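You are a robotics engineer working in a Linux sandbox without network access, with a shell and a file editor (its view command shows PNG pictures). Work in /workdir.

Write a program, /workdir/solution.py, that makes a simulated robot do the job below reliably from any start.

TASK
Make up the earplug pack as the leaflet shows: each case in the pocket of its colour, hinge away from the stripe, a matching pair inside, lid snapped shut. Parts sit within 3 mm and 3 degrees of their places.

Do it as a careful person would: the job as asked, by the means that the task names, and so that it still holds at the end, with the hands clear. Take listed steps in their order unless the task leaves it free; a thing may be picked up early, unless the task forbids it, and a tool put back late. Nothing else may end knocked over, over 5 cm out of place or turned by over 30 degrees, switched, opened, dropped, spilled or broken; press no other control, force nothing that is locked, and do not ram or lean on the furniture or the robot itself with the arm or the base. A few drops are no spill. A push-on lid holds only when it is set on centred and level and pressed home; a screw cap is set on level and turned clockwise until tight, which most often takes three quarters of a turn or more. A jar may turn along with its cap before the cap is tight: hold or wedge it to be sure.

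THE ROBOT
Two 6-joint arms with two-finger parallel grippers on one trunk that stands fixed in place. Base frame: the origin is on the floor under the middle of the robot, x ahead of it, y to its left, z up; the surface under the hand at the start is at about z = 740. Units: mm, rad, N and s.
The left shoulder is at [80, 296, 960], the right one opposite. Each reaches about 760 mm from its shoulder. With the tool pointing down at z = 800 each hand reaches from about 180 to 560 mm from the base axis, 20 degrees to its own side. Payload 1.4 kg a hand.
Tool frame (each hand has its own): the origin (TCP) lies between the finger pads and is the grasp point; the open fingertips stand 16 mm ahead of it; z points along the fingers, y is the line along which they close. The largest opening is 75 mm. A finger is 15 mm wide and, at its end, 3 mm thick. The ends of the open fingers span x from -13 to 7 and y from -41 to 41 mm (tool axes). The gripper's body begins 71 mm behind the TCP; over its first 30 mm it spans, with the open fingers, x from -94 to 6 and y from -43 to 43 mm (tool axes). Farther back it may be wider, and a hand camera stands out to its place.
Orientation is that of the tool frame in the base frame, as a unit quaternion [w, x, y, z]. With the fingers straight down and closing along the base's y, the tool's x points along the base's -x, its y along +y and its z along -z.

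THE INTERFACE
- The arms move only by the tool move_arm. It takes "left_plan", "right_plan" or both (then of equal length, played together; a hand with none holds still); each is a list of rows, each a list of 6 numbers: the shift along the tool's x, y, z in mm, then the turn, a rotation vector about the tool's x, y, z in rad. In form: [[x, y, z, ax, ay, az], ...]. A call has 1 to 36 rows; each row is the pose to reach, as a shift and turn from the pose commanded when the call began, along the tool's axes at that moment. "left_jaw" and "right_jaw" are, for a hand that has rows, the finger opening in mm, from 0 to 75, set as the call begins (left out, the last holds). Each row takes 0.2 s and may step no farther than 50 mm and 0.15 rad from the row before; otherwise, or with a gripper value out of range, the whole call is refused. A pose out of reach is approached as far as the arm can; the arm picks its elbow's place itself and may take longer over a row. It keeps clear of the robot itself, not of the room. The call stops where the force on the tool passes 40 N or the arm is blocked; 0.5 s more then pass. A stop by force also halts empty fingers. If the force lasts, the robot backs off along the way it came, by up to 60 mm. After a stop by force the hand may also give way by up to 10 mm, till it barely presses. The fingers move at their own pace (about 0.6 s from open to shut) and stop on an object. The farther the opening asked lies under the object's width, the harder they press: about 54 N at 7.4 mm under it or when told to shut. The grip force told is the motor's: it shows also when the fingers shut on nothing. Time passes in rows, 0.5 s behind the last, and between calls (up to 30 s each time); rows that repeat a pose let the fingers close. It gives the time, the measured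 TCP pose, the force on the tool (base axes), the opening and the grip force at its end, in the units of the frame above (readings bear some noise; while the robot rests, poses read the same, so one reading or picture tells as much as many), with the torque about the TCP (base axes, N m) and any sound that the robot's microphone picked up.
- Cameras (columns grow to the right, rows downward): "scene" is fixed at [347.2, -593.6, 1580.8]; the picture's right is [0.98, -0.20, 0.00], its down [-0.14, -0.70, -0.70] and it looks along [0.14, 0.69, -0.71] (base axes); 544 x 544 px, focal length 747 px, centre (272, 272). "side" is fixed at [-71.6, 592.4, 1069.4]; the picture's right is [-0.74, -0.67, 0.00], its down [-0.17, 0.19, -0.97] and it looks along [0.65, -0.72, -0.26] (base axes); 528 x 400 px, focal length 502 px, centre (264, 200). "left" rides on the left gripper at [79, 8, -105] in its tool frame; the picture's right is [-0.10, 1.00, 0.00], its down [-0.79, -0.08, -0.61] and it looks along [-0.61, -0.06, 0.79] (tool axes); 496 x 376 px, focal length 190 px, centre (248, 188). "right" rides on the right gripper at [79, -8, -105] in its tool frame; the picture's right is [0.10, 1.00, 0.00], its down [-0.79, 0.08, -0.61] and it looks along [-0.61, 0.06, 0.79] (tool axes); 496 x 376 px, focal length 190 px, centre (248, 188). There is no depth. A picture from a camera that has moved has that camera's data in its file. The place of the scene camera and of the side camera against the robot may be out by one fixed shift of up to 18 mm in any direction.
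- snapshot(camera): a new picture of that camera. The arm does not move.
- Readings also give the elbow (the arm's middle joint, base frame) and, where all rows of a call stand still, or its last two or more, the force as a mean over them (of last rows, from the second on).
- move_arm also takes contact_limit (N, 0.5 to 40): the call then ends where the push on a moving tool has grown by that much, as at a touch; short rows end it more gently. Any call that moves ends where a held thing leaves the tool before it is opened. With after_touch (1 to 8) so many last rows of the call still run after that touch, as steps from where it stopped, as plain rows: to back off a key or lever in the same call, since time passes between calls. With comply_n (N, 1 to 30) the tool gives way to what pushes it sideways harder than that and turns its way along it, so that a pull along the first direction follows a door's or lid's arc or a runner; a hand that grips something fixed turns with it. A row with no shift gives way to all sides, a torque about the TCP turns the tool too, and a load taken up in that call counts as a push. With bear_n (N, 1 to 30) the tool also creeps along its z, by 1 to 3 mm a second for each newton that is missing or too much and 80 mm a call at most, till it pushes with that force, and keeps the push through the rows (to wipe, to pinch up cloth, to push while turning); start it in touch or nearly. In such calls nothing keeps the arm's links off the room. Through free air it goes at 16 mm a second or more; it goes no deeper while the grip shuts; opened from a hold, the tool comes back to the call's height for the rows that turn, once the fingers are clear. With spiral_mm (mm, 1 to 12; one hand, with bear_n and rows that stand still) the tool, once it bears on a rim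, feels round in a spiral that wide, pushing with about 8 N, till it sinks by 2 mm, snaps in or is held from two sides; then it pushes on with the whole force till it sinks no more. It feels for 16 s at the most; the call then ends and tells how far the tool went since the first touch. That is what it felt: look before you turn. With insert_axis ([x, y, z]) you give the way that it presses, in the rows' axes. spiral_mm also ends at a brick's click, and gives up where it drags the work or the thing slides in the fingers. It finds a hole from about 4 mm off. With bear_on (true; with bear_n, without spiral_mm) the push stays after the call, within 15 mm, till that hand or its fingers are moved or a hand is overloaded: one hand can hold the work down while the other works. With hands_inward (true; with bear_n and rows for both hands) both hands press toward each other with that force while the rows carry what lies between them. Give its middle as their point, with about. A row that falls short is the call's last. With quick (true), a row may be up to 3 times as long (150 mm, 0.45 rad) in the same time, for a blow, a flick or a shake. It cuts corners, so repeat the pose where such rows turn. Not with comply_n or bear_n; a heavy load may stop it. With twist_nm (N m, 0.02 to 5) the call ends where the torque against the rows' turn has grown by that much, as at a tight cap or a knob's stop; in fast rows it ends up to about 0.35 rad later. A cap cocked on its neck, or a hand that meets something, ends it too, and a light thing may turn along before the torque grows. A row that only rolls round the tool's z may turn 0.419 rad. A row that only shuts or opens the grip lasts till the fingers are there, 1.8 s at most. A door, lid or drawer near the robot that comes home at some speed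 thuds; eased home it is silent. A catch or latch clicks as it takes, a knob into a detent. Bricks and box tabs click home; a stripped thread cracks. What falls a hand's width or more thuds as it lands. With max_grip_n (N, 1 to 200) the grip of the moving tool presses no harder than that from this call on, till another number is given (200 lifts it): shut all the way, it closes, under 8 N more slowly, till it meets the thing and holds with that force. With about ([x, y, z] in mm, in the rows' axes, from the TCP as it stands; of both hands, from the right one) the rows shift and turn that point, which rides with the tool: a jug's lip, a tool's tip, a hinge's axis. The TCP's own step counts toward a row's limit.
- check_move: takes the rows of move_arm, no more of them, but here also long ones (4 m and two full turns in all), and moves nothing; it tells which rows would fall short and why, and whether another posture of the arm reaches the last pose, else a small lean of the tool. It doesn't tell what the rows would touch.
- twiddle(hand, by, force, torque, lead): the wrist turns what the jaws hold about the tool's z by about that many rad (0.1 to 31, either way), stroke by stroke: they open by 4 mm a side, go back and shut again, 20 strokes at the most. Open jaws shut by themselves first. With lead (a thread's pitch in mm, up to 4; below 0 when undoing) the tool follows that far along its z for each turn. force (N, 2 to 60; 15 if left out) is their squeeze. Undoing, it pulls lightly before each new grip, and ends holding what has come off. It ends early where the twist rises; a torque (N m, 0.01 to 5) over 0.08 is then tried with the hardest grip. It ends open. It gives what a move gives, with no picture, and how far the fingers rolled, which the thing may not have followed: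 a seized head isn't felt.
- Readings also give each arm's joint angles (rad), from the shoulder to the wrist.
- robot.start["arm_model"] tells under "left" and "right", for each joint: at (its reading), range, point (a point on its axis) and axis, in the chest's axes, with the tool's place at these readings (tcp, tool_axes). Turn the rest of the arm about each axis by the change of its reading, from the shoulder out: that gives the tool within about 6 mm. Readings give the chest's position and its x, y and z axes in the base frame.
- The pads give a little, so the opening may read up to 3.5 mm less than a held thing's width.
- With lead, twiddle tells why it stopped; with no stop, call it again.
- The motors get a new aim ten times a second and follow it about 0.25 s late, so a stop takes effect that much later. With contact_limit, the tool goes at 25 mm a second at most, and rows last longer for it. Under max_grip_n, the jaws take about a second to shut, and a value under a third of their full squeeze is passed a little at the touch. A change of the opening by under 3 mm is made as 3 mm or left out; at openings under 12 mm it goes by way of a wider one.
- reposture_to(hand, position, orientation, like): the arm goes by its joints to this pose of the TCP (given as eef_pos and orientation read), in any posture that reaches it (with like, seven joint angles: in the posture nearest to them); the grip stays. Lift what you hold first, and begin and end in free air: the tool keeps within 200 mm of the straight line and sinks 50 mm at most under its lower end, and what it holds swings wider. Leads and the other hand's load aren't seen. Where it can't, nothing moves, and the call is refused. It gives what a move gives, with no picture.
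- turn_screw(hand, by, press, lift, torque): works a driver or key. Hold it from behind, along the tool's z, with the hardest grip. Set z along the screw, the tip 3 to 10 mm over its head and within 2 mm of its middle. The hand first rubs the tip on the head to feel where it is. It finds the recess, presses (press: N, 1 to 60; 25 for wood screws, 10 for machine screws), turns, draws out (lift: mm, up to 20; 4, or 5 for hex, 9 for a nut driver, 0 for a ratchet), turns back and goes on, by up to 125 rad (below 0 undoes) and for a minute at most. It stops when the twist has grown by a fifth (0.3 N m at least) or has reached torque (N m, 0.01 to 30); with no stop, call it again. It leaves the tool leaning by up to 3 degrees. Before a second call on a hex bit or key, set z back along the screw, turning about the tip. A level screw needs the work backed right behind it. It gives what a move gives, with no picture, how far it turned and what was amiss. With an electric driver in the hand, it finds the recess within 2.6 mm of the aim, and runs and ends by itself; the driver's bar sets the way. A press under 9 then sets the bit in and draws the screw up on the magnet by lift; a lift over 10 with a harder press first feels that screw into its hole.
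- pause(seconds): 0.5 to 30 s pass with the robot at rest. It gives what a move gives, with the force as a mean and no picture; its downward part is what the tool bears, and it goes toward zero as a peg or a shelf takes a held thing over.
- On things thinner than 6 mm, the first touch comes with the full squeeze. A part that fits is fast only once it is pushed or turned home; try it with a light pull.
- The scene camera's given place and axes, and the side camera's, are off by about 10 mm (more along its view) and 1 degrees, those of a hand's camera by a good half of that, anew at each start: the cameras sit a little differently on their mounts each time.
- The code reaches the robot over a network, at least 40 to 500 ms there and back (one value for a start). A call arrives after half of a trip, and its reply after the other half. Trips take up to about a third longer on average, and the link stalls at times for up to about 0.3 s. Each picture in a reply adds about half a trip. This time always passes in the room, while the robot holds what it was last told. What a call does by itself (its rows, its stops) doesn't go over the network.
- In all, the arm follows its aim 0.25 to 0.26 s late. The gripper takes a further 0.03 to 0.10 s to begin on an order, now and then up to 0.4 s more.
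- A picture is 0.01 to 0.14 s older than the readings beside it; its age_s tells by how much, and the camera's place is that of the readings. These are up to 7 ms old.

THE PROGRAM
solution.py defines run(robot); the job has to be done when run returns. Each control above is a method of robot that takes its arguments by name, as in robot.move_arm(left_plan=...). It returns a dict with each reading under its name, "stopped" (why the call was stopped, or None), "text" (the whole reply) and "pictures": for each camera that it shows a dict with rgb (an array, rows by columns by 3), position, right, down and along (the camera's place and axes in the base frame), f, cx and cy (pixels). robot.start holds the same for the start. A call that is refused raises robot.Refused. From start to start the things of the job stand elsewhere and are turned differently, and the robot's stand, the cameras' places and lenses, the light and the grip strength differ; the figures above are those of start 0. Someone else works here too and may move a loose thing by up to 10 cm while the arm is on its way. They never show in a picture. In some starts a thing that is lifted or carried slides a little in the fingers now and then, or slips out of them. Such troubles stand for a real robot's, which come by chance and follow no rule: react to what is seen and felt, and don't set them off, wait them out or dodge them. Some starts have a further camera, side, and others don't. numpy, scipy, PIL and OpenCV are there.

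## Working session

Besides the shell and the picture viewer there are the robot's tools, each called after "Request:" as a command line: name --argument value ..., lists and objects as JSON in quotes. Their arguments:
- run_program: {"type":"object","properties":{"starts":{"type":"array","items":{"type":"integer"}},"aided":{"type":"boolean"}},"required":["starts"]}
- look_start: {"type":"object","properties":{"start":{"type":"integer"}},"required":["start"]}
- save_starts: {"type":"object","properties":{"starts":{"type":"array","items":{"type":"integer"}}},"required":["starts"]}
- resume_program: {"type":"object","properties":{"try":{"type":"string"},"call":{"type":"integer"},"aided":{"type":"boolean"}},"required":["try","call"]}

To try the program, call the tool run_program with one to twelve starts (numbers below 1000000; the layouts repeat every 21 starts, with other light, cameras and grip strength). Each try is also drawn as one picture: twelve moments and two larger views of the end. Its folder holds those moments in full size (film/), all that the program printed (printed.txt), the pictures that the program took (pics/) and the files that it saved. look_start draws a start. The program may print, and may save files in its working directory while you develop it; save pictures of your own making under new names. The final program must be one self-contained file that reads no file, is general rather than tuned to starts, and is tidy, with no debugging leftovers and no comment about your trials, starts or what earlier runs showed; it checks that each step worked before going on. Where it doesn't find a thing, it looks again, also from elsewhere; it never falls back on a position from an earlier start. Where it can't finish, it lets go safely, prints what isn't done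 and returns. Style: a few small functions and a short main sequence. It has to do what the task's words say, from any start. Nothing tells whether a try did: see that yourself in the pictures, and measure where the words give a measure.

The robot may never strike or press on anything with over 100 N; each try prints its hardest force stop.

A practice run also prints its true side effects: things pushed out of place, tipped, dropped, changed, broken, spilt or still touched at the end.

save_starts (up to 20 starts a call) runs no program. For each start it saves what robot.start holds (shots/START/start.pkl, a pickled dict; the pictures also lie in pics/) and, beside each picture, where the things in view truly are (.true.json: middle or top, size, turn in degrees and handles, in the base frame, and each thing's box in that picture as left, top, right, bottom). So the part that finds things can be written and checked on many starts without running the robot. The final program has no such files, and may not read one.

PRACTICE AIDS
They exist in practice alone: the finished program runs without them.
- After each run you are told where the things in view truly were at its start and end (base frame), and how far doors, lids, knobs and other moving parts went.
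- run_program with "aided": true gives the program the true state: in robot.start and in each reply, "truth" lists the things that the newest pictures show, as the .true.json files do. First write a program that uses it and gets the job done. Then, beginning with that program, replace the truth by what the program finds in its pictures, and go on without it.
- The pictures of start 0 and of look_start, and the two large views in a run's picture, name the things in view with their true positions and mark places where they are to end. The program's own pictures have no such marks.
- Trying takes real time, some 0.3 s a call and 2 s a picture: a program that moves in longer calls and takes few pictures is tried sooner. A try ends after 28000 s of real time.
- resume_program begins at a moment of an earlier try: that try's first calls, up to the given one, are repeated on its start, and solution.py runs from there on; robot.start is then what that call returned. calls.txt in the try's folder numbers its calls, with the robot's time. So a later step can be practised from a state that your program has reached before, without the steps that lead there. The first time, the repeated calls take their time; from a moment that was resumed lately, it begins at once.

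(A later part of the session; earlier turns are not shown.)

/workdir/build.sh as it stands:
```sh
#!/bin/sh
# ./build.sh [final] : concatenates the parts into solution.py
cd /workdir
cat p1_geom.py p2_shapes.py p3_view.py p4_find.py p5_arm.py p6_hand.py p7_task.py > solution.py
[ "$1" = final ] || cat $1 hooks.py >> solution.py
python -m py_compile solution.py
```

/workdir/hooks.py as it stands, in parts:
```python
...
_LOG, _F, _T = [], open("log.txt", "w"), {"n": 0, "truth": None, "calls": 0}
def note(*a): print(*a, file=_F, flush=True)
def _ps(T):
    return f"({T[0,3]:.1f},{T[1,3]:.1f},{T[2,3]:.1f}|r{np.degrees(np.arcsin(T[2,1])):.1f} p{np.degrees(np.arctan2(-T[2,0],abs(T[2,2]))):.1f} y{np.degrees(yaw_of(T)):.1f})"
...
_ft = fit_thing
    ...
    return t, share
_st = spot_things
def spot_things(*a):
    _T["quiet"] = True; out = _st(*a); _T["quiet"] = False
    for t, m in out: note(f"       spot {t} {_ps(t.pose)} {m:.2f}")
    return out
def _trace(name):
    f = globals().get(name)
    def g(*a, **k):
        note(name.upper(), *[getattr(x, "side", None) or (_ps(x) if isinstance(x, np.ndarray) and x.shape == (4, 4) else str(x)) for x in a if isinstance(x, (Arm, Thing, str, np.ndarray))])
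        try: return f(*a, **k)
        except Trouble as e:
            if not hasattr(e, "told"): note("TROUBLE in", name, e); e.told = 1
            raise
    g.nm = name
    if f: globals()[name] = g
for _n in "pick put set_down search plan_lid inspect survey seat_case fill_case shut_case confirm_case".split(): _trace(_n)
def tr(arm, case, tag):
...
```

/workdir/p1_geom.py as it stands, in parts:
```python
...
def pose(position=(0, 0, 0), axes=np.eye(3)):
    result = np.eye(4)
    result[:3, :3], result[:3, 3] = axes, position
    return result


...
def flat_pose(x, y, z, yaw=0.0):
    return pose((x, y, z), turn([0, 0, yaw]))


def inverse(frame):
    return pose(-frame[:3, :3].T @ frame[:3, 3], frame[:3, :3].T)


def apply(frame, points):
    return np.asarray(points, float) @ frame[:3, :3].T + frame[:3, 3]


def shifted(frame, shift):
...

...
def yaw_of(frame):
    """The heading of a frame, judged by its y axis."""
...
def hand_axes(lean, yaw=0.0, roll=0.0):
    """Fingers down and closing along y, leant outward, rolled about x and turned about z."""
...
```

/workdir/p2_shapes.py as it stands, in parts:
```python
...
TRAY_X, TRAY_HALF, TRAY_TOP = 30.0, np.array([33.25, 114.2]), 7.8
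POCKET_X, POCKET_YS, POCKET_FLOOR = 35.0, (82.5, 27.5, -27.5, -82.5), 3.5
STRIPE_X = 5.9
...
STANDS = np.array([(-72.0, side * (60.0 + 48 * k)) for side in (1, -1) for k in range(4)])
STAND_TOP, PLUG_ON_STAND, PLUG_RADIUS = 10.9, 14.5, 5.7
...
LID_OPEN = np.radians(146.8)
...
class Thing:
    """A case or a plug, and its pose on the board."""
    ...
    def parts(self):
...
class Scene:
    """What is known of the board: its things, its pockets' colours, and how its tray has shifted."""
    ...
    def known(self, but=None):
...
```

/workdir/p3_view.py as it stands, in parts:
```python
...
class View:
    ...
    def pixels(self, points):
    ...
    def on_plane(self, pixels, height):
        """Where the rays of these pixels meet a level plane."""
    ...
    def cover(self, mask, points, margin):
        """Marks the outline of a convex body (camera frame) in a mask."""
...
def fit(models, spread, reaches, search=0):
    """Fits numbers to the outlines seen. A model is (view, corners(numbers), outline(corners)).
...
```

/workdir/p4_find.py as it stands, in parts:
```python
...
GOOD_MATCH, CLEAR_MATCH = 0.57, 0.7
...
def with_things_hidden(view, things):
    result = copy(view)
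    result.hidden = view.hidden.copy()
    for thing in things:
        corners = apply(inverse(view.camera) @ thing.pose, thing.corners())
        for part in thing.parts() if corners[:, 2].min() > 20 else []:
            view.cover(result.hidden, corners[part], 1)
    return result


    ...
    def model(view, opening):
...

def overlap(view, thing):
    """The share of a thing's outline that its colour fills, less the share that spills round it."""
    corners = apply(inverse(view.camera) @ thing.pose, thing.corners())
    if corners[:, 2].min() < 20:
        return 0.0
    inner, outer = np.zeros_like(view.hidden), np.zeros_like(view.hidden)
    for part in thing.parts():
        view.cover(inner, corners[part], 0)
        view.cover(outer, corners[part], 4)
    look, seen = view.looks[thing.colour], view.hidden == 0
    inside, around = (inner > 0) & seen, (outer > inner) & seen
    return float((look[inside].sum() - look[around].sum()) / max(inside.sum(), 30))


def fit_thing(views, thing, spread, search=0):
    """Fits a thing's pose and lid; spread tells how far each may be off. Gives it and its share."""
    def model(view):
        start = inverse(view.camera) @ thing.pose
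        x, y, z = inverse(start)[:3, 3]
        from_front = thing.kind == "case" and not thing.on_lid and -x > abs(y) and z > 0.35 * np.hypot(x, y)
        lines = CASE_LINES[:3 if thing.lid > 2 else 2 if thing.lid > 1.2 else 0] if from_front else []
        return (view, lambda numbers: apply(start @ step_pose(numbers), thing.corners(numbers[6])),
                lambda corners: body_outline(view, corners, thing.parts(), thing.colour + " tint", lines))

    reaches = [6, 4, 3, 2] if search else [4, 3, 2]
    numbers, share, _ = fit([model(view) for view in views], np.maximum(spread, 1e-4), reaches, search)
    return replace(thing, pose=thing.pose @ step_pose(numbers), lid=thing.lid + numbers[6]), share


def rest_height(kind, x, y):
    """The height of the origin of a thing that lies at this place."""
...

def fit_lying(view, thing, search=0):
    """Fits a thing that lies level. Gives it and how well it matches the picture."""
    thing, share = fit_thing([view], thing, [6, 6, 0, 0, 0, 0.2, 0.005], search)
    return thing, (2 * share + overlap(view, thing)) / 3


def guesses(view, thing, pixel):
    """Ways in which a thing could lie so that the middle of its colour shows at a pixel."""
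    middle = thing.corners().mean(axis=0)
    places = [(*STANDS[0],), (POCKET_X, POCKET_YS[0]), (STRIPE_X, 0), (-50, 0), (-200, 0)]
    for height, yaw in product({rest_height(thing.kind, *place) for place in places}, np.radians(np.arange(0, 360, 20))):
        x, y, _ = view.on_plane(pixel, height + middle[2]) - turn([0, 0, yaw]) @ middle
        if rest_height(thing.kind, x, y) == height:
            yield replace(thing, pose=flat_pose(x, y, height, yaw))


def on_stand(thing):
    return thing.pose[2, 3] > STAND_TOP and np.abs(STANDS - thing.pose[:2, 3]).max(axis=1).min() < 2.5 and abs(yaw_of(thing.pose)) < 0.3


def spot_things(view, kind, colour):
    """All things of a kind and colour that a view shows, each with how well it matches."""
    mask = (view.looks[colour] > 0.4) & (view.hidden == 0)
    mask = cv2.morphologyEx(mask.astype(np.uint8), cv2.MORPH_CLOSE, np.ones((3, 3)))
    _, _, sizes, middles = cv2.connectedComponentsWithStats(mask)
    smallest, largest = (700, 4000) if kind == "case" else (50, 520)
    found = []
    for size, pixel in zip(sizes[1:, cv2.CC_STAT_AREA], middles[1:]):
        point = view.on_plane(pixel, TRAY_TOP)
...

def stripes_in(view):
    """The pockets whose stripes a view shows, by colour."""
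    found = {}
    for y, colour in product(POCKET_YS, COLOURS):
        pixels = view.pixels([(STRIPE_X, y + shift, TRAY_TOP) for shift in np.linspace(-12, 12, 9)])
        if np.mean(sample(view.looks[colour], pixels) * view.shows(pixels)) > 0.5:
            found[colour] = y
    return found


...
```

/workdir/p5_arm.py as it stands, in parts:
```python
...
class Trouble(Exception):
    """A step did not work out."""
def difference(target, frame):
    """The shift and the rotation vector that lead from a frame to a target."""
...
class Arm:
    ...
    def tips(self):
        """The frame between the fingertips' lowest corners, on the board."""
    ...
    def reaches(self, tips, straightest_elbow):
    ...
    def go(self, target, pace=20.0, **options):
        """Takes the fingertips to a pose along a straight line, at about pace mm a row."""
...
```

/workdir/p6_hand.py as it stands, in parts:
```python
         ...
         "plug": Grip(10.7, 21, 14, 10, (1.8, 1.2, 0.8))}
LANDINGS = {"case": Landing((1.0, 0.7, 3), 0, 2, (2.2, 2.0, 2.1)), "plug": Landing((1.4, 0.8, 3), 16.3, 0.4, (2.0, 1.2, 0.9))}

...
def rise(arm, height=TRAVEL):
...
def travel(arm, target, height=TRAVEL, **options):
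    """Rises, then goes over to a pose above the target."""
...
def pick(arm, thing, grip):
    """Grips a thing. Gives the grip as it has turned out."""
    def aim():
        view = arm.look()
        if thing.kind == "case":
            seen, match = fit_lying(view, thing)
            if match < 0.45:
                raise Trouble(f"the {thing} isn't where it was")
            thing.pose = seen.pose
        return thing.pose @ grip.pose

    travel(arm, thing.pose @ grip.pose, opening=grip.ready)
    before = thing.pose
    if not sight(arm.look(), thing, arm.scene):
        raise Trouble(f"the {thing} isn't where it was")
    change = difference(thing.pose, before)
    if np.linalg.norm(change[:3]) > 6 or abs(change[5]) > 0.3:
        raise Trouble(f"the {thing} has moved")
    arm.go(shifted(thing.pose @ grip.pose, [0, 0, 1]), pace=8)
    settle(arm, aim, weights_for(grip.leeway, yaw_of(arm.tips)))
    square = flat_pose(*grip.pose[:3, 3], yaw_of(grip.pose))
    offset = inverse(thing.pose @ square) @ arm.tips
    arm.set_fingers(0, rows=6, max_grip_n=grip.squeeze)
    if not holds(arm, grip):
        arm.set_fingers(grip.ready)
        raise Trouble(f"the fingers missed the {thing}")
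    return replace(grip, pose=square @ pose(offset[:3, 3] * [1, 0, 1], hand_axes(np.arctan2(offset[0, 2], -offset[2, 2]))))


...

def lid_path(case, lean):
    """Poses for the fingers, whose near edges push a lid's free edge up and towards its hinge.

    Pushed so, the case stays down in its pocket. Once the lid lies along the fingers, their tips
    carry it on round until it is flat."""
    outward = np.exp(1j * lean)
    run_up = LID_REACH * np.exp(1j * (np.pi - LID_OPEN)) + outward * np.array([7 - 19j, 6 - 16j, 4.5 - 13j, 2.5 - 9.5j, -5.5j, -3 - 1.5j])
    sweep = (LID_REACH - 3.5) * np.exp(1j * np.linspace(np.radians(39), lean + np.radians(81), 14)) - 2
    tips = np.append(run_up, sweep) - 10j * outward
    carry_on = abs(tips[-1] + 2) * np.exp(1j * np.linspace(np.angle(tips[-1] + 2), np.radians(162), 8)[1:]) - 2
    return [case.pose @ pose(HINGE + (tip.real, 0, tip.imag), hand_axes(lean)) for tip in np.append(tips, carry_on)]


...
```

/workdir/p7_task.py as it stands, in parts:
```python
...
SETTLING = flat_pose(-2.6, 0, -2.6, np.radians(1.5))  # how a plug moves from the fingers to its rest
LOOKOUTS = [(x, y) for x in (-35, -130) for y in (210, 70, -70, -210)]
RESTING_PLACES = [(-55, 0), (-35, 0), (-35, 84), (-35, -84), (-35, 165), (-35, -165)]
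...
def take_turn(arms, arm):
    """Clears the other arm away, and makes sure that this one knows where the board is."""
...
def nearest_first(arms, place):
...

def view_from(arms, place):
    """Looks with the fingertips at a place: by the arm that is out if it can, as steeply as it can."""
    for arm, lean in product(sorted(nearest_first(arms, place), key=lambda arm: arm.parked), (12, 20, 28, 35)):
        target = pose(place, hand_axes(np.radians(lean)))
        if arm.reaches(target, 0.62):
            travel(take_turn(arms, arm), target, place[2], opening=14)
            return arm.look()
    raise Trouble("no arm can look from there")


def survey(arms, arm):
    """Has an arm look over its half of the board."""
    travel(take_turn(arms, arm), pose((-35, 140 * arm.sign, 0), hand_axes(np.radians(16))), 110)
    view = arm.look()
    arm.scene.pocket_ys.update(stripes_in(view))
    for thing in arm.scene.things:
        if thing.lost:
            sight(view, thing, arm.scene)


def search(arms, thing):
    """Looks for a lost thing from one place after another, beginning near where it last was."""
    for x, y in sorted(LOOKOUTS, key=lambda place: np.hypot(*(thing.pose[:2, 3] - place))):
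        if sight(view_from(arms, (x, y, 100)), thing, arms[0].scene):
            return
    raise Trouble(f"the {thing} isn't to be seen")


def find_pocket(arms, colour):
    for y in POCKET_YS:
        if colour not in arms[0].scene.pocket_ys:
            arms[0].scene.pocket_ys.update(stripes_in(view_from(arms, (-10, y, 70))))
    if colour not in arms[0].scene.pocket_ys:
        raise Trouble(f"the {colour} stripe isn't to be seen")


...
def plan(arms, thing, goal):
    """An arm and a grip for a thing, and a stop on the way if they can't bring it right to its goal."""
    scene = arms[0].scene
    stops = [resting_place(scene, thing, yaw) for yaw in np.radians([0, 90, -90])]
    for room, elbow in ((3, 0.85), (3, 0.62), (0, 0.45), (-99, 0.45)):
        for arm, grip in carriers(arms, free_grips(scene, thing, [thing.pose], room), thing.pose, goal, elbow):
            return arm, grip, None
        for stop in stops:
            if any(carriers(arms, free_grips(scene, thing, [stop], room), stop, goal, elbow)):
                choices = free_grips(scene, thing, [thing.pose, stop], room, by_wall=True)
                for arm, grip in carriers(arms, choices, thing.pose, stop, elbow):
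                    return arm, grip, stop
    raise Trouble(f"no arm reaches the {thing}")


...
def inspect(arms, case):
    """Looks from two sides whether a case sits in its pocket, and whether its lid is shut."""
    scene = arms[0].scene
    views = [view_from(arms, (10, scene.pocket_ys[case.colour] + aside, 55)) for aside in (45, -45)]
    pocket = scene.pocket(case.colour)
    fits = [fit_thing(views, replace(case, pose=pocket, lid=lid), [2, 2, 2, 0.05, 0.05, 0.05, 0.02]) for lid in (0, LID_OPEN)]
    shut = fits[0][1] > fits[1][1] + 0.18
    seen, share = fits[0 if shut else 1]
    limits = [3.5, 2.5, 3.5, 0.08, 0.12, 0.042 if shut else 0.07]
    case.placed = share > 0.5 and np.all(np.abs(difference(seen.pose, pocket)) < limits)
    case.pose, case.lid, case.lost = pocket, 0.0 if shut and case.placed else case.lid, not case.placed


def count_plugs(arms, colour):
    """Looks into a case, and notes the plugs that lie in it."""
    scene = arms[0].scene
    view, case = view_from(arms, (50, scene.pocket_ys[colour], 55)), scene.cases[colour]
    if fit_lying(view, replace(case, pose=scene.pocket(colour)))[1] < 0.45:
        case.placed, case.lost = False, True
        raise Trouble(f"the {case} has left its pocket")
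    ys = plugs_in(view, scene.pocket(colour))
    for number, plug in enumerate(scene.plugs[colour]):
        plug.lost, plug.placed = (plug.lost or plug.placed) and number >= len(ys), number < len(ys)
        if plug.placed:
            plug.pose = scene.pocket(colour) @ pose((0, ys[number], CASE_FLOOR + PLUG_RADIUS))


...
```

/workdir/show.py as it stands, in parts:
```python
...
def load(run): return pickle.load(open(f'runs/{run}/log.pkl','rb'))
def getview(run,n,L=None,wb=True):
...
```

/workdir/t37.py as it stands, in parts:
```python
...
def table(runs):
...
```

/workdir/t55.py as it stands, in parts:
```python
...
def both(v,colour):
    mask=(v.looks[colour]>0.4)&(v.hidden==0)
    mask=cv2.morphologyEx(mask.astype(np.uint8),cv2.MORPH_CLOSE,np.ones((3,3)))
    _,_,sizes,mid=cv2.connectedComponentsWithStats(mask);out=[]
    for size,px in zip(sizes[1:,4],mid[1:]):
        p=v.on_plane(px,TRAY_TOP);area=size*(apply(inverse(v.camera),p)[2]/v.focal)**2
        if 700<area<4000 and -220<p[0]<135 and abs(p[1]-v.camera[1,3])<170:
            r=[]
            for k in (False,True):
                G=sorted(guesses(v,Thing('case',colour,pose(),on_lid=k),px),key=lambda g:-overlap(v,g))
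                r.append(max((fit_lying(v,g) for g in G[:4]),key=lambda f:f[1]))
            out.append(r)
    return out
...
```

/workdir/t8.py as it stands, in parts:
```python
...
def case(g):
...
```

View /workdir/v/a.png

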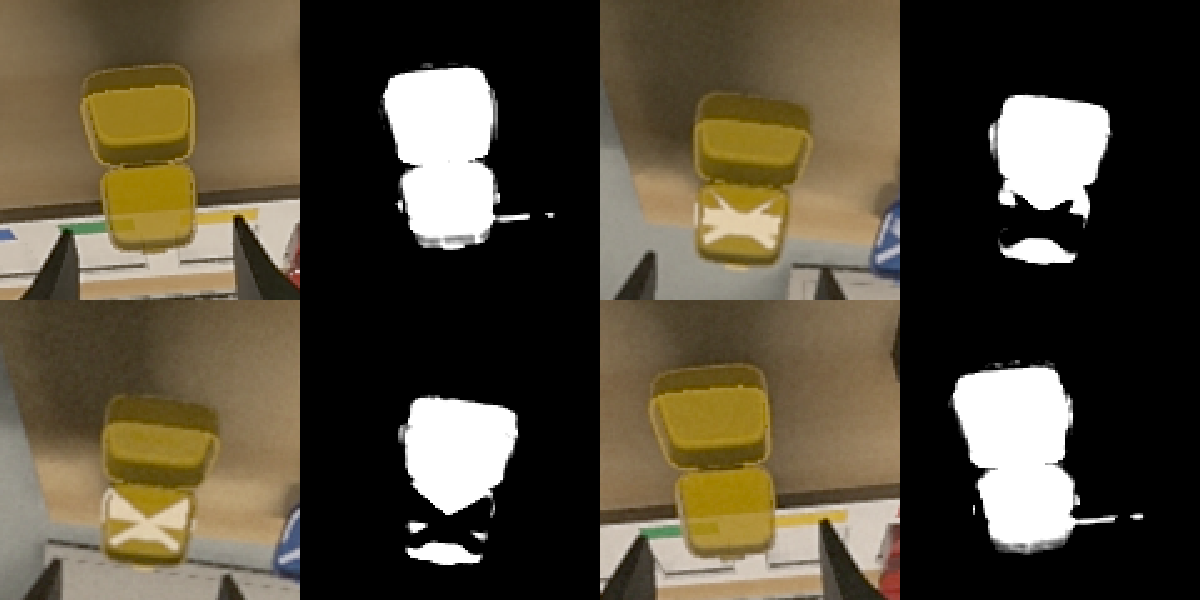

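```bash
cd /workdir && sed -i 's/fit_lying(v,g) for g in G\[:4\]/fit_lying(v,g,int(os.environ.get("S",0))) for g in G[:int(os.environ.get("N",4))]/' t55.py && for S in 12 20; do S=$S N=5 python t55.py 03[58]; done
```

```text
202 [[ 0.4   0.49  0.81  0.9 ]
 [-0.19 -0.09  0.03  0.13]]
035_start1024 41 yellow [  23. -234.   45.] (41,-234,0|179) 0.44 (-8,-238,-0|5) 0.63
038_start1044 65 yellow [-56.   2.  45.] (-62,-2,-0|-1) 0.52 (-12,-3,0|179) 0.67
035_start1025 41 yellow [  19. -238.   47.] (37,-235,0|180) 0.46 (-9,-233,-0|-2) 0.61
038_start1040 19 red [ 23. 168.  47.] (137,170,-11|-160) 0.70 (80,159,0|14) 0.80
038_start1035 41 yellow [  24. -236.   46.] (27,-235,-0|172) 0.51 (-9,-239,-0|6) 0.60
035_start1016 49 yellow [  23. -235.   46.] (27,-235,-0|172) 0.51 (-8,-234,-0|-1) 0.58
038_start1038 39 yellow [  21. -236.   46.] (28,-235,-0|172) 0.53 (-8,-233,-0|-2) 0.60
038_start1040 22 yellow [  21. -237.   47.] (35,-235,0|178) 0.52 (-9,-233,-0|-2) 0.58
202 [[ 0.44  0.49  0.82  0.9 ]
 [-0.19 -0.08  0.03  0.13]]
035_start1024 41 yellow [  23. -234.   45.] (41,-234,0|179) 0.44 (-8,-238,-0|5) 0.63
035_start1025 41 yellow [  19. -238.   47.] (37,-235,0|180) 0.46 (-9,-233,-0|-2) 0.61
038_start1040 19 red [ 23. 168.  47.] (137,170,-11|-160) 0.70 (80,159,0|14) 0.80
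038_start1035 41 yellow [  24. -236.   46.] (27,-235,-0|172) 0.51 (-9,-239,-0|6) 0.60
035_start1016 49 yellow [  23. -235.   46.] (27,-235,-0|172) 0.51 (-8,-234,-0|-1) 0.58
038_start1034 45 yellow [  20. -236.   48.] (26,-235,-0|-172) 0.67 (67,-232,0|-177) 0.74
038_start1031 53 yellow [-54.   1.  44.] (-43,-0,-0|-179) 0.55 (-13,-1,0|178) 0.62
038_start1038 39 yellow [  21. -236.   46.] (28,-235,-0|172) 0.53 (-8,-233,-0|-2) 0.60
```

```bash
cd /workdir && python - <<'E'
def sub(f,a,b):
    s=open(f).read(); assert s.count(a)==1,(f,a,s.count(a)); open(f,'w').write(s.replace(a,b))
sub('p4_find.py','''def overlap(view, thing):
    """The share of a thing's outline that its colour fills, less the share that spills round it."""
    corners = apply(inverse(view.camera) @ thing.pose, thing.corners())
    if corners[:, 2].min() < 20:
        return 0.0
    inner, outer = np.zeros_like(view.hidden), np.zeros_like(view.hidden)
    for part in thing.parts():
        view.cover(inner, corners[part], 0)
        view.cover(outer, corners[part], 4)
    look, seen = view.looks[thing.colour], view.hidden == 0
    inside, around = (inner > 0) & seen, (outer > inner) & seen
    return float((look[inside].sum() - look[around].sum()) / max(inside.sum(), 30))
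''','''def silhouette(view, thing, margin):
    mask, corners = np.zeros_like(view.hidden), apply(inverse(view.camera) @ thing.pose, thing.corners())
    for part in thing.parts() if corners[:, 2].min() > 20 else []:
        view.cover(mask, corners[part], margin)
    return mask


def overlap(view, thing):
    """The share of a thing's outline that its colour fills, less the share that spills round it."""
    inner, outer = (silhouette(view, thing, margin) > view.hidden for margin in (0, 4))
    look = view.looks[thing.colour]
    return float((2 * look[inner].sum() - look[outer].sum()) / max(inner.sum(), 30))


def aligned(view, thing):
    """Shifts a thing to where its outline holds most of its colour."""
    inner, outer = (silhouette(view, thing, margin) for margin in (0, 4))
    x, y, width, height = cv2.boundingRect(outer)
    if not inner.any():
        return thing
    reach = max(width, height) // 3
    look = np.pad(view.looks[thing.colour] * (view.hidden == 0), reach)[y:y + height + 2 * reach, x:x + width + 2 * reach]
    weights = (2 * inner.astype(np.float32) - outer)[y:y + height, x:x + width]
    shift = np.subtract(cv2.minMaxLoc(cv2.matchTemplate(look, weights, cv2.TM_CCORR))[3], reach)
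    middle = apply(thing.pose, thing.corners().mean(axis=0))
    return replace(thing, pose=shifted(thing.pose, view.on_plane(view.pixels(middle) + shift, middle[2]) - middle))
''')
sub('p4_find.py','''    result = copy(view)
    result.hidden = view.hidden.copy()
    for thing in things:
        corners = apply(inverse(view.camera) @ thing.pose, thing.corners())
        for part in thing.parts() if corners[:, 2].min() > 20 else []:
            view.cover(result.hidden, corners[part], 1)
    return result
''','''    result = copy(view)
    result.hidden = np.max([view.hidden] + [silhouette(view, thing, 1) for thing in things], axis=0)
    return result
''')
sub('p4_find.py','''        if rest_height(thing.kind, x, y) == height:
            yield replace(thing, pose=flat_pose(x, y, height, yaw))
''','''        guess = aligned(view, replace(thing, pose=flat_pose(x, y, height, yaw)))
        if rest_height(thing.kind, *guess.pose[:2, 3]) == height:
            yield guess
''')
E
time python t55.py 03[58]; python t55.py 038_start1040 red | head -5
```

```text
202 [[ 0.65  0.78  0.83  0.9 ]
 [-0.09 -0.01  0.04  0.13]]
038_start1040 19 red [ 23. 168.  47.] (135,169,-11|-164) 0.70 (81,159,0|17) 0.78
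038_start1029 41 yellow [  20. -239.   47.] (25,-235,-0|0) 0.80 (68,-234,0|-179) 0.87
035_start1022 24 red [ 23. 165.  44.] (-30,176,-0|-14) 0.65 (14,165,0|167) 0.72
035_start1016 16 blue [ -35. -140.  108.] (25,-165,0|0) 0.89 (68,-166,0|179) 0.90
035_start1018 16 blue [ -33. -141.  108.] (25,-165,0|0) 0.89 (69,-166,0|178) 0.90
035_start1023 16 blue [ -33. -138.  109.] (25,-165,0|1) 0.89 (67,-166,0|179) 0.87
035_start1015 16 yellow [ -36. -141.  108.] (25,-235,-0|1) 0.92 (68,-237,-0|179) 0.90
035_start1022 16 blue [ -37. -140.  107.] (25,-165,0|0) 0.88 (67,-165,0|180) 0.85
6 [-41. 101. 138.] (25,166,-0|-0) 0.92 (67,166,0|-180) 0.88
8 [-36. 138. 110.] (25,165,-0|-0) 0.95 (67,166,0|-179) 0.81
19 [ 23. 168.  47.] (135,169,-11|-164) 0.70 (81,159,0|17) 0.78
46 [11. 74. 56.] (130,177,-11|-165) 0.72 (79,160,0|15) 0.95
69 [10. 22. 56.] (132,180,-11|-165) 0.65 (80,160,0|15) 0.81
real	1m4.956s
user	1m51.741s
sys	0m2.454s
```

```bash
cd /workdir && cat > t57.py <<'E'
"""margin level - mirrored by lateral offset, cases at start places"""
from show import *
from multiprocessing import Pool
def job(run):
    L=load(run);out=[]
    for d in [d for d in L if 'look' in d and d['look']<130 and d['tips'][2,3]>40 and d['w']<20 or d.get('look') in(8,16)]:
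        v=None
        for k,c,P,lid in d['clutter']:
            if k=='case' and abs(P[0,3]-25)<1 and abs(P[1,3])>150 and abs(P[1,3]-d['tips'][1,3])<150:
                v=v or getview(run,d['look'],L)[0]
                a=fit_lying(v,Thing(k,c,P))[1];b=fit_lying(v,aligned(v,Thing(k,c,P@flat_pose(43,0,0,np.pi),on_lid=True)))[1]
                out.append((abs(P[1,3]-d['tips'][1,3]),d['tips'][2,3],a,a-b))
    return out
A=np.array(sum(Pool(2).map(job,[r[5:] for r in sorted(glob.glob('runs/03[58]*'))]),[]));A=A[A[:,2]>.5]
for z in ((40,70),(70,150)):
  for lo,hi in((0,30),(30,60),(60,90),(90,120),(120,150)):
    k=(A[:,0]>=lo)&(A[:,0]<hi)&(A[:,1]>z[0])&(A[:,1]<z[1])
    if k.any(): print(z,lo,hi,k.sum(),np.percentile(A[k,2],[0,50]),np.percentile(A[k,3],[0,10,50]))
E
python t57.py
```

```text
(40, 70) 60 90 8 [0.86 0.88] [0.03 0.15 0.24]
(40, 70) 90 120 39 [0.83 0.86] [0.05 0.13 0.22]
(40, 70) 120 150 24 [0.83 0.86] [0.17 0.19 0.23]
(70, 150) 0 30 1 [0.93 0.93] [0.05 0.05 0.05]
```

```bash
cd /workdir && python - <<'E'
def sub(f,a,b):
    s=open(f).read(); assert s.count(a)==1,(f,a,s.count(a)); open(f,'w').write(s.replace(a,b))
def between(f,a,b,new):
    s=open(f).read(); i=s.index(a); j=s.index(b,i); open(f,'w').write(s[:i]+new+s[j:])
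between('p4_find.py','def fit_lying(','def guesses(','''def on_stand(thing):
    centred = np.abs(STANDS - thing.pose[:2, 3]).max(axis=1).min() < 2.5
    return centred and thing.pose[2, 3] > STAND_TOP and abs(yaw_of(thing.pose)) < 0.3


def fit_lying(view, thing):
    """Fits a thing that lies at rest. Gives it and how well it matches; the usual ways to lie count for more."""
    thing, share = fit_thing([view], thing, [6, 6, 0, 0, 0, 0.2, 0.005])
    return thing, (2 * share + overlap(view, thing)) / 3 + 0.12 * on_stand(thing) - 0.07 * thing.on_lid


''')
between('p4_find.py','def on_stand(thing):\n    return thing','def stripes_in(','''def spot(view, thing):
    """All places where a view shows the like of a thing, each with how well it matches."""
    mask = (view.looks[thing.colour] > 0.4) & (view.hidden == 0)
    mask = cv2.morphologyEx(mask.astype(np.uint8), cv2.MORPH_CLOSE, np.ones((3, 3)))
    _, _, sizes, middles = cv2.connectedComponentsWithStats(mask)
    smallest, largest = (700, 4000) if thing.kind == "case" else (50, 520)
    found = []
    for size, pixel in zip(sizes[1:, cv2.CC_STAT_AREA], middles[1:]):
        point = view.on_plane(pixel, TRAY_TOP)
        area = size * (apply(inverse(view.camera), point)[2] / view.focal) ** 2
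        on_stripe = abs(point[0] - STRIPE_X) < 4 and min(abs(point[1] - y) for y in POCKET_YS) < 6
        if smallest < area < largest and -220 < point[0] < 150 and abs(point[1] - view.camera[1, 3]) < 170 and not on_stripe:
            for on_lid in {False, thing.kind == "case" and thing.lid > 0}:
                ranked = sorted(guesses(view, replace(thing, on_lid=on_lid), pixel), key=lambda guess: -overlap(view, guess))
                found += [fit_lying(view, guess) for guess in ranked[:5]]
    return found


def sight(view, thing, scene):
    """Finds a thing in a view, at its last place or else anywhere. Tells whether it is there."""
    view = with_things_hidden(view, [other for other in scene.known(but=thing) if other.colour == thing.colour])
    best, match = (thing, 0.0) if thing.lost else fit_lying(view, thing)
    if match < CLEAR_MATCH:
        best, match = max([(best, match)] + spot(view, thing), key=lambda fitted: fitted[1])
    thing.lost = match < GOOD_MATCH
    if not thing.lost:
        thing.pose, thing.on_lid = best.pose, best.on_lid
    return not thing.lost


''')
sub('p4_find.py','def fit_thing(views, thing, spread, search=0):','def fit_thing(views, thing, spread):')
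sub('p4_find.py','''    reaches = [6, 4, 3, 2] if search else [4, 3, 2]
    numbers, share, _ = fit([model(view) for view in views], np.maximum(spread, 1e-4), reaches, search)
''','''    numbers, share, _ = fit([model(view) for view in views], np.maximum(spread, 1e-4), [4, 3, 2])
''')
sub('p6_hand.py','''    if not sight(arm.look(), thing, arm.scene):
        raise Trouble(f"the {thing} isn't where it was")
    change = difference(thing.pose, before)
    if np.linalg.norm(change[:3]) > 6 or abs(change[5]) > 0.3:
        raise Trouble(f"the {thing} has moved")
''','''    sight(arm.look(), thing, arm.scene)
    change = difference(thing.pose, before)
    if thing.lost or thing.on_lid or np.linalg.norm(change[:3]) > 6 or abs(change[5]) > 0.3:
        thing.lost = True
        raise Trouble(f"the {thing} isn't where it was")
''')
sub('p6_hand.py','''def lid_path(case, lean):''','''def rock_back(arm, case):
    """Brings a case that lies on its lid back onto its base, by drawing its raised wall down."""
    arm.look()
    for spot in ((8, 0, 30), (8, 0, 17), (-24, 0, 16)):
        arm.go(pose(apply(case.pose, spot), arm.tips[:3, :3]), pace=4)
    case.on_lid = False
    rise(arm)


def lid_path(case, lean):''')
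between('p7_task.py','def view_from(','def survey(','''def go_over(arms, place):
    """Takes fingertips to a place: those of the arm that is out if it can, as steeply as it can."""
    for arm, lean in product(sorted(nearest_first(arms, place), key=lambda arm: arm.parked), (12, 20, 28, 35)):
        target = pose(place, hand_axes(np.radians(lean)))
        if arm.reaches(target, 0.62):
            travel(take_turn(arms, arm), target, place[2], opening=14)
            return arm
    raise Trouble("no arm reaches that far")


''')
between('p7_task.py','def search(','def find_pocket(','''def search(arms, thing):
    """Looks for a thing from beside where it last was, then from one place after another."""
    x, y, _ = thing.pose[:3, 3]
    beside = (np.clip(x - 20, -130, 40), y - np.copysign(100, y), 55)
    thing.lost = True
    for place in [beside] + sorted(LOOKOUTS, key=lambda place: np.hypot(place[0] - x, place[1] - y)):
        with suppress(Trouble):
            if sight(go_over(arms, place).look(), thing, arms[0].scene):
                return
    raise Trouble(f"the {thing} isn't to be seen")


''')
sub('p7_task.py','LOOKOUTS = [(x, y) for x in (-35, -130) for y in (210, 70, -70, -210)]','LOOKOUTS = [(x, y, 100) for x in (40, -35, -130) for y in (210, 70, -70, -210)]')
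sub('p7_task.py','stripes_in(view_from(arms, (-10, y, 70)))','stripes_in(go_over(arms, (-10, y, 70)).look())')
sub('p7_task.py','view_from(arms, (10, scene.pocket_ys[case.colour] + aside, 55))','go_over(arms, (10, scene.pocket_ys[case.colour] + aside, 55)).look()')
sub('p7_task.py','view_from(arms, (50, scene.pocket_ys[colour], 55))','go_over(arms, (50, scene.pocket_ys[colour], 55)).look()')
sub('p7_task.py','''        if thing.lost:
            search(arms, thing)
        arm, grip, stop''','''        if thing.lost or thing.on_lid:
            search(arms, thing)
        if thing.on_lid:
            rock_back(go_over(arms, apply(thing.pose, (8, 0, 55))), thing)
        arm, grip, stop''')
sub('p7_task.py','''    raise Trouble(f"no arm reaches the {thing}")''','''    thing.lost = True
    raise Trouble(f"no arm reaches the {thing}")''')
sub('p7_task.py','''    case.pose, case.lid, case.lost = pocket, 0.0 if shut and case.placed else case.lid, not case.placed
''','''    case.pose, case.lost = pocket, not case.placed
    if share > 0.5:
        case.lid = 0.0 if shut else LID_OPEN
''')
sub('hooks.py','''def fit_thing(views, thing, spread, search=0):
    t, share = _ft(views, thing, spread, search)''','''def fit_thing(views, thing, spread):
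    t, share = _ft(views, thing, spread)''')
between('hooks.py','_st = spot_things','def _trace(','''_st = spot
def spot(*a):
    _T["quiet"] = True; out = _st(*a); _T["quiet"] = False
    for t, m in sorted(out, key=lambda f: -f[1])[:1] + sorted((f for f in out if f[0].on_lid), key=lambda f: -f[1])[:1]: note(f"       spot {t} {_ps(t.pose)} {m:.2f}", "ON LID" * t.on_lid)
    return out
''')
sub('hooks.py','"pick put set_down search','"pick put rock_back set_down search')
E
grep -n "spot" p6_hand.py p4_find.py; ./build.sh
```

```text
p6_hand.py:37:    spots = [(thing.kind, (0, 0, 6.5) if thing.kind == "case" else (-5.5, 0, -0.8), 0)]
p6_hand.py:39:        spots += [("wall", (-16.7, 0, 6.5), np.pi / 2), ("wall", (0, 16.7, 6.5), 0), ("wall", (0, -16.7, 6.5), 0)]
p6_hand.py:40:    for (name, middle, heading), flip, lean in product(spots, (0, np.pi), np.radians([28, 33, 38, 43, 15, 5])):
p6_hand.py:185:    for spot in ((8, 0, 30), (8, 0, 17), (-24, 0, 16)):
p6_hand.py:186:        arm.go(pose(apply(case.pose, spot), arm.tips[:3, :3]), pace=4)
p4_find.py:168:def spot(view, thing):
p4_find.py:191:        best, match = max([(best, match)] + spot(view, thing), key=lambda fitted: fitted[1])
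p4_find.py:211:    spots = np.stack(np.meshgrid(np.arange(-9, 14, 0.5), ys, [CASE_FLOOR + 1.5 * PLUG_RADIUS], indexing="ij"), axis=-1)
p4_find.py:212:    light = np.log(sample(view.rgb.max(axis=2), view.pixels(apply(pocket, spots[:, :, 0]))) + 3)
```

```bash
cd /workdir && sed -i 's/for spot in ((8, 0, 30)/for point in ((8, 0, 30)/; s/apply(case.pose, spot)/apply(case.pose, point)/' p6_hand.py && sed -i 's/def spot(view, thing)/def candidates(view, thing)/; s/+ spot(view, thing)/+ candidates(view, thing)/' p4_find.py && sed -i 's/_st = spot$/_st = candidates/; s/^def spot(\*a)/def candidates(*a)/' hooks.py && ./build.sh && cat > t58.py <<'E'
"""offline survey regression"""
from show import *
from multiprocessing import Pool
import re
def job(run):
    T=open(f'runs/{run}/log.txt').read();sc=Scene();t0=time.process_time();M=[]
    for m in re.finditer(r'SURVEY.*\n(?:(?!.* look ).*\n)* *\d+ look.*\n.*\n *(\d+) look',T):
        v,d=getview(run,int(m.group(1)))
        for t in sc.things:
            if t.lost and sight(v,t,sc): M.append(fit_lying(v,t)[1])
    want=dict(red=165,green=235,blue=-165,yellow=-235)
    bad=[f"{t} {t.lost} {t.on_lid} {t.pose[:3,3].round()} {np.degrees(yaw_of(t.pose)):.0f}" for t in sc.things if t.lost or t.on_lid or not(on_stand(t) if t.kind=='plug' else np.abs(t.pose[:2,3]-(25,want[t.colour])).max()<2 and abs(yaw_of(t.pose))<.06)]
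    return run,round(time.process_time()-t0,1),round(min(M),2),bad
for r in Pool(2).map(job,[r[5:] for r in sorted(glob.glob(f'runs/{sys.argv[1]}*'))]): print(*r)
E
python t58.py 03[58]
```

```text
035_start1015 4.0 0.91 []
035_start1016 4.0 0.88 []
035_start1018 4.3 0.89 []
035_start1019 4.1 0.9 []
035_start1020 3.9 0.88 []
035_start1021 4.1 0.9 []
035_start1022 4.0 0.85 []
035_start1023 3.8 0.85 []
035_start1024 3.4 0.87 []
035_start1025 3.9 0.87 []
035_start1026 3.4 0.88 []
035_start1027 3.5 0.92 []
038_start1028 3.5 0.9 []
038_start1029 3.4 0.89 []
038_start1030 3.9 0.86 []
038_start1031 3.5 0.85 []
038_start1032 3.7 0.87 []
038_start1033 3.5 0.87 []
038_start1034 3.6 0.88 []
038_start1035 3.6 0.93 []
038_start1038 3.6 0.9 []
038_start1039 3.8 0.9 []
038_start1040 3.7 0.86 []
038_start1044 3.5 0.92 []
```

```bash
cd /workdir && cat > t59.py <<'E'
from t37 import *
for r in sys.argv[1:]:
  T=table(r.split(','));print(r,len(T))
  for k in(1,2):
    A=np.array([(t['z'],t['b'][3],t['a'][3],t['e'][3],abs(t['a'][1]),abs(t['e'][1]),t['e'][0],t['a'][4]>20,t['e'][4]>20) for t in T if t['k']==k and abs(t['e'][3])<30 and abs(t['a'][3])<30])
    for lo,hi in((0,15.5),(15.5,16.2),(16.2,17),(17,30)):
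        B=A[(A[:,0]>=lo)&(A[:,0]<hi)]
        if len(B): print(f" plug{k} z{lo}-{hi} n{len(B):2d} before {B[:,1].mean():.1f}±{B[:,1].std():.1f} after {B[:,2].mean():.1f}±{B[:,2].std():.1f} end {B[:,3].mean():.1f}±{B[:,3].std():.1f} >3:{(abs(B[:,3])>3).sum()} rolled {B[:,7].sum():.0f}>{B[:,8].sum():.0f} y {B[:,5].mean():.1f}±{B[:,5].std():.1f} x {B[:,6].mean():.1f}±{B[:,6].std():.1f}")
E
python t59.py 035 038 035,038
```

```text
035 96
 plug1 z0-15.5 n 9 before -1.4±0.5 after 0.0±2.4 end 0.4±1.2 >3:0 rolled 1>1 y 7.4±1.6 x -0.4±1.5
 plug1 z15.5-16.2 n15 before -1.6±0.6 after -0.3±1.8 end 1.1±1.5 >3:1 rolled 0>2 y 7.1±1.8 x -1.3±0.9
 plug1 z16.2-17 n16 before -1.4±0.6 after 0.1±1.7 end 1.2±1.4 >3:3 rolled 1>3 y 7.4±1.7 x -1.1±1.6
 plug1 z17-30 n 8 before -1.1±0.6 after -1.0±1.3 end 0.6±3.6 >3:2 rolled 5>3 y 6.2±2.3 x -0.2±1.3
 plug2 z0-15.5 n10 before -1.4±0.8 after -1.6±2.7 end -0.3±2.9 >3:3 rolled 0>1 y 8.0±0.8 x 0.0±1.2
 plug2 z15.5-16.2 n13 before -1.4±0.5 after -1.2±0.9 end -0.5±1.3 >3:0 rolled 0>0 y 7.8±1.0 x -0.8±1.0
 plug2 z16.2-17 n13 before -1.4±0.7 after -1.0±1.0 end 0.2±2.1 >3:3 rolled 0>0 y 8.1±0.8 x 0.4±1.3
 plug2 z17-30 n11 before -1.5±0.7 after -1.5±1.1 end 0.5±1.4 >3:0 rolled 0>0 y 7.5±0.7 x 0.3±1.0
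038 94
 plug1 z0-15.5 n 9 before -1.1±0.6 after -1.1±4.5 end 1.1±4.7 >3:3 rolled 0>4 y 5.9±1.8 x -0.1±1.4
 plug1 z15.5-16.2 n 9 before -1.8±0.6 after -1.1±1.1 end 1.4±1.3 >3:0 rolled 0>0 y 8.1±0.6 x -1.2±1.8
 plug1 z16.2-17 n21 before -1.3±0.6 after -0.9±1.3 end 0.8±1.9 >3:3 rolled 3>4 y 6.5±2.3 x -0.7±1.6
 plug1 z17-30 n 8 before -1.9±0.8 after -1.1±0.9 end 1.5±3.0 >3:2 rolled 4>1 y 7.4±1.5 x -0.5±1.8
 plug2 z0-15.5 n 6 before -1.3±0.7 after 1.0±3.7 end 2.2±3.4 >3:3 rolled 0>0 y 7.3±1.1 x 0.0±1.0
 plug2 z15.5-16.2 n12 before -1.5±0.6 after -1.2±1.3 end -0.1±2.3 >3:1 rolled 0>0 y 7.9±1.0 x -0.1±1.2
 plug2 z16.2-17 n19 before -1.3±0.5 after -1.1±0.7 end -0.1±2.0 >3:2 rolled 0>0 y 8.2±0.7 x 0.4±1.4
 plug2 z17-30 n10 before -1.6±0.8 after 0.4±2.4 end 0.9±2.7 >3:1 rolled 0>0 y 8.2±1.1 x 1.2±0.9
035,038 190
 plug1 z0-15.5 n18 before -1.3±0.6 after -0.6±3.6 end 0.8±3.5 >3:3 rolled 1>5 y 6.7±1.9 x -0.3±1.5
 plug1 z15.5-16.2 n24 before -1.7±0.6 after -0.6±1.6 end 1.2±1.4 >3:1 rolled 0>2 y 7.5±1.5 x -1.3±1.3
 plug1 z16.2-17 n37 before -1.4±0.6 after -0.5±1.6 end 1.0±1.8 >3:6 rolled 4>7 y 6.9±2.1 x -0.9±1.6
 plug1 z17-30 n16 before -1.5±0.8 after -1.1±1.1 end 1.1±3.4 >3:4 rolled 9>4 y 6.8±2.0 x -0.4±1.6
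 plug2 z0-15.5 n16 before -1.4±0.8 after -0.6±3.3 end 0.6±3.4 >3:6 rolled 0>1 y 7.8±1.0 x 0.0±1.1
 plug2 z15.5-16.2 n25 before -1.4±0.6 after -1.2±1.1 end -0.3±1.9 >3:1 rolled 0>0 y 7.9±1.0 x -0.5±1.2
 plug2 z16.2-17 n32 before -1.3±0.6 after -1.0±0.8 end 0.0±2.1 >3:5 rolled 0>0 y 8.1±0.7 x 0.4±1.3
 plug2 z17-30 n21 before -1.5±0.7 after -0.6±2.1 end 0.7±2.2 >3:1 rolled 0>0 y 7.8±1.0 x 0.7±1.0
```

```bash
cd /workdir && cat > t60.py <<'E'
from show import *
A=[]
for f in sorted(glob.glob(f'runs/{sys.argv[1]}*/log.pkl')):
    L=[d for d in pickle.load(open(f,'rb')) if 'cmd' in d or 'look' in d]
    for i,d in enumerate(L):
        if 'cmd' in d and len(d['cmd'])==3 and 12<d['w']<16 and 15<d['tips'][0,3]<40 and d['tips'][2,3]<24:
            n=0;j=i
            while not('cmd' in L[j] and L[j]['tips'][0,3]<-20): j-=1;n+='cmd' in L[j]
            A.append((L[i-1]['tips'][2,3],d['tips'][2,3]-L[i-1]['tips'][2,3],n))
A=np.array(A);print(np.percentile(A,[0,5,25,50,75,95,100],axis=0).T)
for lo,hi in((0,8),(8,14),(14,22),(22,99)): k=(A[:,2]>=lo)&(A[:,2]<hi);print(lo,k.sum(),np.percentile(A[k,0],[0,25,75,100]))
E
python t60.py 035; python t60.py 038;  awk '/PUT left yellow plug/{c++} c==1' runs/038_start1032/log.txt | head -40 | cut -c1-150
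```

```text
[[14.58 14.79 15.58 16.06 16.75 17.28 17.66]
 [-1.17 -0.58  0.    0.    0.46  1.01  1.14]
 [ 4.    4.    4.    5.    8.   13.   24.  ]]
0 71 [14.59 15.6  16.74 17.3 ]
8 21 [14.58 15.07 16.44 17.5 ]
14 3 [15.18 16.23 17.34 17.4 ]
22 1 [17.66 17.66 17.66 17.66]
[[15.16 15.42 15.86 16.3  16.76 17.21 17.32]
 [-1.82 -0.9  -0.    0.    0.18  1.03  1.5 ]
 [ 4.    4.    7.   10.5  14.   23.   33.  ]]
0 26 [15.45 15.8  16.74 17.17]
8 43 [15.36 15.95 16.81 17.27]
14 18 [15.26 16.16 16.93 17.32]
22 7 [15.16 15.45 16.29 16.37]
PUT left yellow plug
 175 l 8r (-79.7,58.1,45.8|r-0.6 p32.3 y1.1) dq[ -1 -76 -30 105   0  -1] miss[-1  0  3 -3  2  1] w10.2 F[0 0 0] 
 176 l 9r (-45.2,35.7,44.7|r0.1 p20.4 y-1.4) dq[ -45  267 -514  420 -128  -47] miss[-1  0 -1  0 -3 -1] w10.2 F[0 0 0] 
 177 look (-44.9,35.7,44.8|r0.1 p20.5 y-1.4) jump[ 0.2 -0.   0.1] sh 0.89 chi 0.9 tray[0.3 0.2] c0.7
       yellow plug (-36.2,35.5,44.0|r0.1 p12.0 y-1.4) d[0.1 0.  0.5] lid 147 sh 0.41 ov 0.62 TRUE [-36.  35.  44.] t13 y0
 178 l 8r (31.7,33.4,45.7|r-0.5 p21.3 y-1.7) dq[ -71  299 -554  229  -24  -71] miss[ 0  3 -2  2  3  2] w10.2 F[-2  2  0] 
 179 look (31.3,34.7,44.7|r-0.3 p21.2 y-1.6) jump[-0.4  1.2 -1.1] sh 0.95 chi 1.1 tray[0.3 0.2] c0.8
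 180 l 7r (30.9,33.6,23.8|r-0.4 p21.1 y-1.4) dq[  1  21  33 -55   1   2] miss[-1 -2 -6  6  1 -3] w10.2 F[-2  0 -1] 
 181 look (31.7,33.8,24.4|r-0.5 p21.3 y-1.3) jump[0.8 0.2 0.6] sh 0.95 chi 1.1 tray[0.4 0.1] c0.5
 182 l 7r (29.2,35.1,15.5|r-0.1 p20.5 y-1.3) dq[ 0 16  0  0  0  0] miss[ 0 -2  2  0  0  0] w10.2 F[-3  1  0] 
 183 look (28.9,35.1,15.5|r-0.1 p20.4 y-1.4) jump[-0.3 -0.  -0. ] sh 0.95 chi 0.8 tray[0.2 0. ] c0.9
 184 l 3r (28.9,35.1,15.5|r-0.1 p20.4 y-1.4) dq[0 0 0 0 0 0] miss[0 0 0 0 0 0] w14.2 F[-1  1 -1] 
 185 l 7r (29.5,34.7,18.6|r-0.2 p20.7 y-1.4) dq[  0 -15   0   0   0   0] miss[ 0 -8 -2  0  0  0] w14.2 F[ 3 -2 -1] 
 186 l 7r (30.6,35.2,48.4|r-0.3 p21.0 y-1.3) dq[  0 -28 -52  80   0   0] miss[ 2  6  1 -2  0  0] w14.2 F[-2  1  0] 
 187 l 7r (48.5,26.9,52.7|r0.2 p27.7 y-0.0) dq[  18  -39   74 -140   70   17] miss[-3 -4 -1 -1 -2 -1] w14.2 F[ 3 -2  0] 
 188 look (47.8,26.4,51.2|r0.2 p27.6 y-0.1) jump[-0.7 -0.6 -1.4] sh 0.96 chi 1.5 tray[ 0.1 -0.1] c1.0
       yellow case (36.5,26.7,3.5|r-0.0 p-0.0 y-0.3) d[ 1.2 -0.7  0. ] lid 147 sh 0.79 ov 0.74 TRUE [36.  27.   3.8] t0 y0
  PLUGS [8.]
 189 l 19r (-165.9,294.3,179.1|r-0.2 p9.9 y-0.0) dq[-559 -924  898  287 -226 -510] miss[ 0  2 -1 -2  3  0] w14.2 F[-1 -1  1] 
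PICK right yellow plug
 190 r 16r (-79.4,-202.6,45.8|r0.1 p28.2 y0.4) dq[ 417  392  138 -825  157  326] miss[-3 -1  4  0 -1 -2] w21.4 F[1 0 1] 
 191 look (-79.0,-201.6,47.2|r0.2 p28.2 y0.5) jump[0.4 1.  1.4] sh 0.85 chi 1.3 tray[ 0.3 -0.1] c0.8
       yellow plug (-71.8,-203.9,14.5|r-0.0 p0.0 y-0.2) d[ 0.3  0.  -0. ] lid 147 sh 0.97 ov 0.61 TRUE [ -72. -204.   15.] t0 y0
 192 r 9r (-79.3,-203.6,16.0|r0.0 p28.4 y-0.1) dq[  -2   82   39 -114    5    8] miss[-1  4 -2  5 -2  1] w21.4 F[-2 -2  0] 
 193 look (-79.0,-202.5,16.2|r0.1 p28.4 y0.0) jump[0.3 1.1 0.2] sh 0.80 chi 1.5 tray[ 0.4 -0.1] c1.1
 194 r 6r (-79.1,-203.4,15.2|r-0.3 p28.3 y-0.1) dq[0 7 0 0 4 0] miss[-1  3  2 -2 -2  0] w21.4 F[-2 -2  0] 
 195 look (-79.2,-203.8,15.2|r-0.3 p28.3 y-0.2) jump[-0.  -0.4  0. ] sh 0.78 chi 0.9 tray[ 0.5 -0. ] c0.9
 196 r 6r (-82.1,-203.9,13.9|r0.3 p27.4 y-0.1) dq[ -7   0   0   8 -19   0] miss[-2  0 -2  0 -3  0] w21.4 F[1 1 1] 
 197 look (-82.0,-202.6,14.3|r0.3 p27.5 y0.1) jump[0.1 1.4 0.4] sh 0.77 chi 1.8 tray[ 0.5 -0. ] c0.7
 198 r 6r (-82.3,-201.9,14.3|r0.3 p27.5 y0.2) dq[0 0 0 0 0 0] miss[-2  0  0  0  0  0] w10.2 F[-1 -1 -1] 
SET_DOWN right yellow plug (-55.0,0.0,5.7|r0.0 p-0.0 y-0.0)
 199 r 8r (-82.6,-201.6,44.6|r0.3 p27.4 y0.2) dq[ -1 -80 -34 114   0  -1] miss[-1 -1  0  0  0 -1] w10.2 F[-2 -1  0] 
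 200 r 15r (-65.3,0.0,46.4|r0.1 p27.4 y-0.1) dq[ 388  434 -764  418  152  371] miss[ 1  2  2 -4  2 -2] w10.2 F[-3 -2  0] 
 201 look (-65.9,-1.9,46.0|r0.1 p27.2 y-0.2) jump[-0.5 -1.9 -0.4] sh 0.92 chi 1.5 tray[0.5 0. ] c0.8
       yellow plug (-55.7,-1.9,46.5|r0.1 p0.5 y-0.2) d[0.  0.  0.3] lid 147 sh 0.89 ov 0.51 TRUE [-55.  -2.  46.] t3 y0
 202 r 9r (-64.4,0.2,11.2|r0.1 p27.7 y-0.2) dq[   5   62   37 -102    4   -1] miss[ 1  1  0  2 -1 -3] w10.2 F[-1  0  0] 
 203 r 6r (-65.9,-1.4,8.5|r-0.2 p27.3 y-0.2) dq[ 0 12  0  0  0  0] miss[ 0  7  0 -5  0  0] w10.2 F[-1 -1  0] 
 204 r 3r (-65.9,-1.4,8.5|r-0.2 p27.3 y-0.2) dq[0 0 0 0 0 0] miss[0 0 0 0 0 0] w14.2 F[-1 -2 -1] 
 205 r 7r (-64.1,0.6,15.4|r0.3 p27.8 y-0.2) dq[  0 -16   0   0   0   0] miss[ 0 -2  0  0  0  0] w14.2 F[ 0 -1  0] 
 206 r 7r (-63.7,1.8,47.7|r0.5 p28.0 y-0.1) dq[ -1 -48 -37  85   0  -1] miss[-1  4  3 -2  0  1] w14.2 F[3 2 1] 
```

```bash
cd /workdir && sed -i 's/Landing((1.4, 0.8, 3), 16.3, 0.4, (2.0, 1.2, 0.9))/Landing((1.4, 0.8, 3), 16.2, 0.2, (2.2, 1.3, 1.2))/' p6_hand.py && ./build.sh && python -m pyflakes solution.py 2>&1 | head
```

```text
python3.13: No module named pyflakes
```

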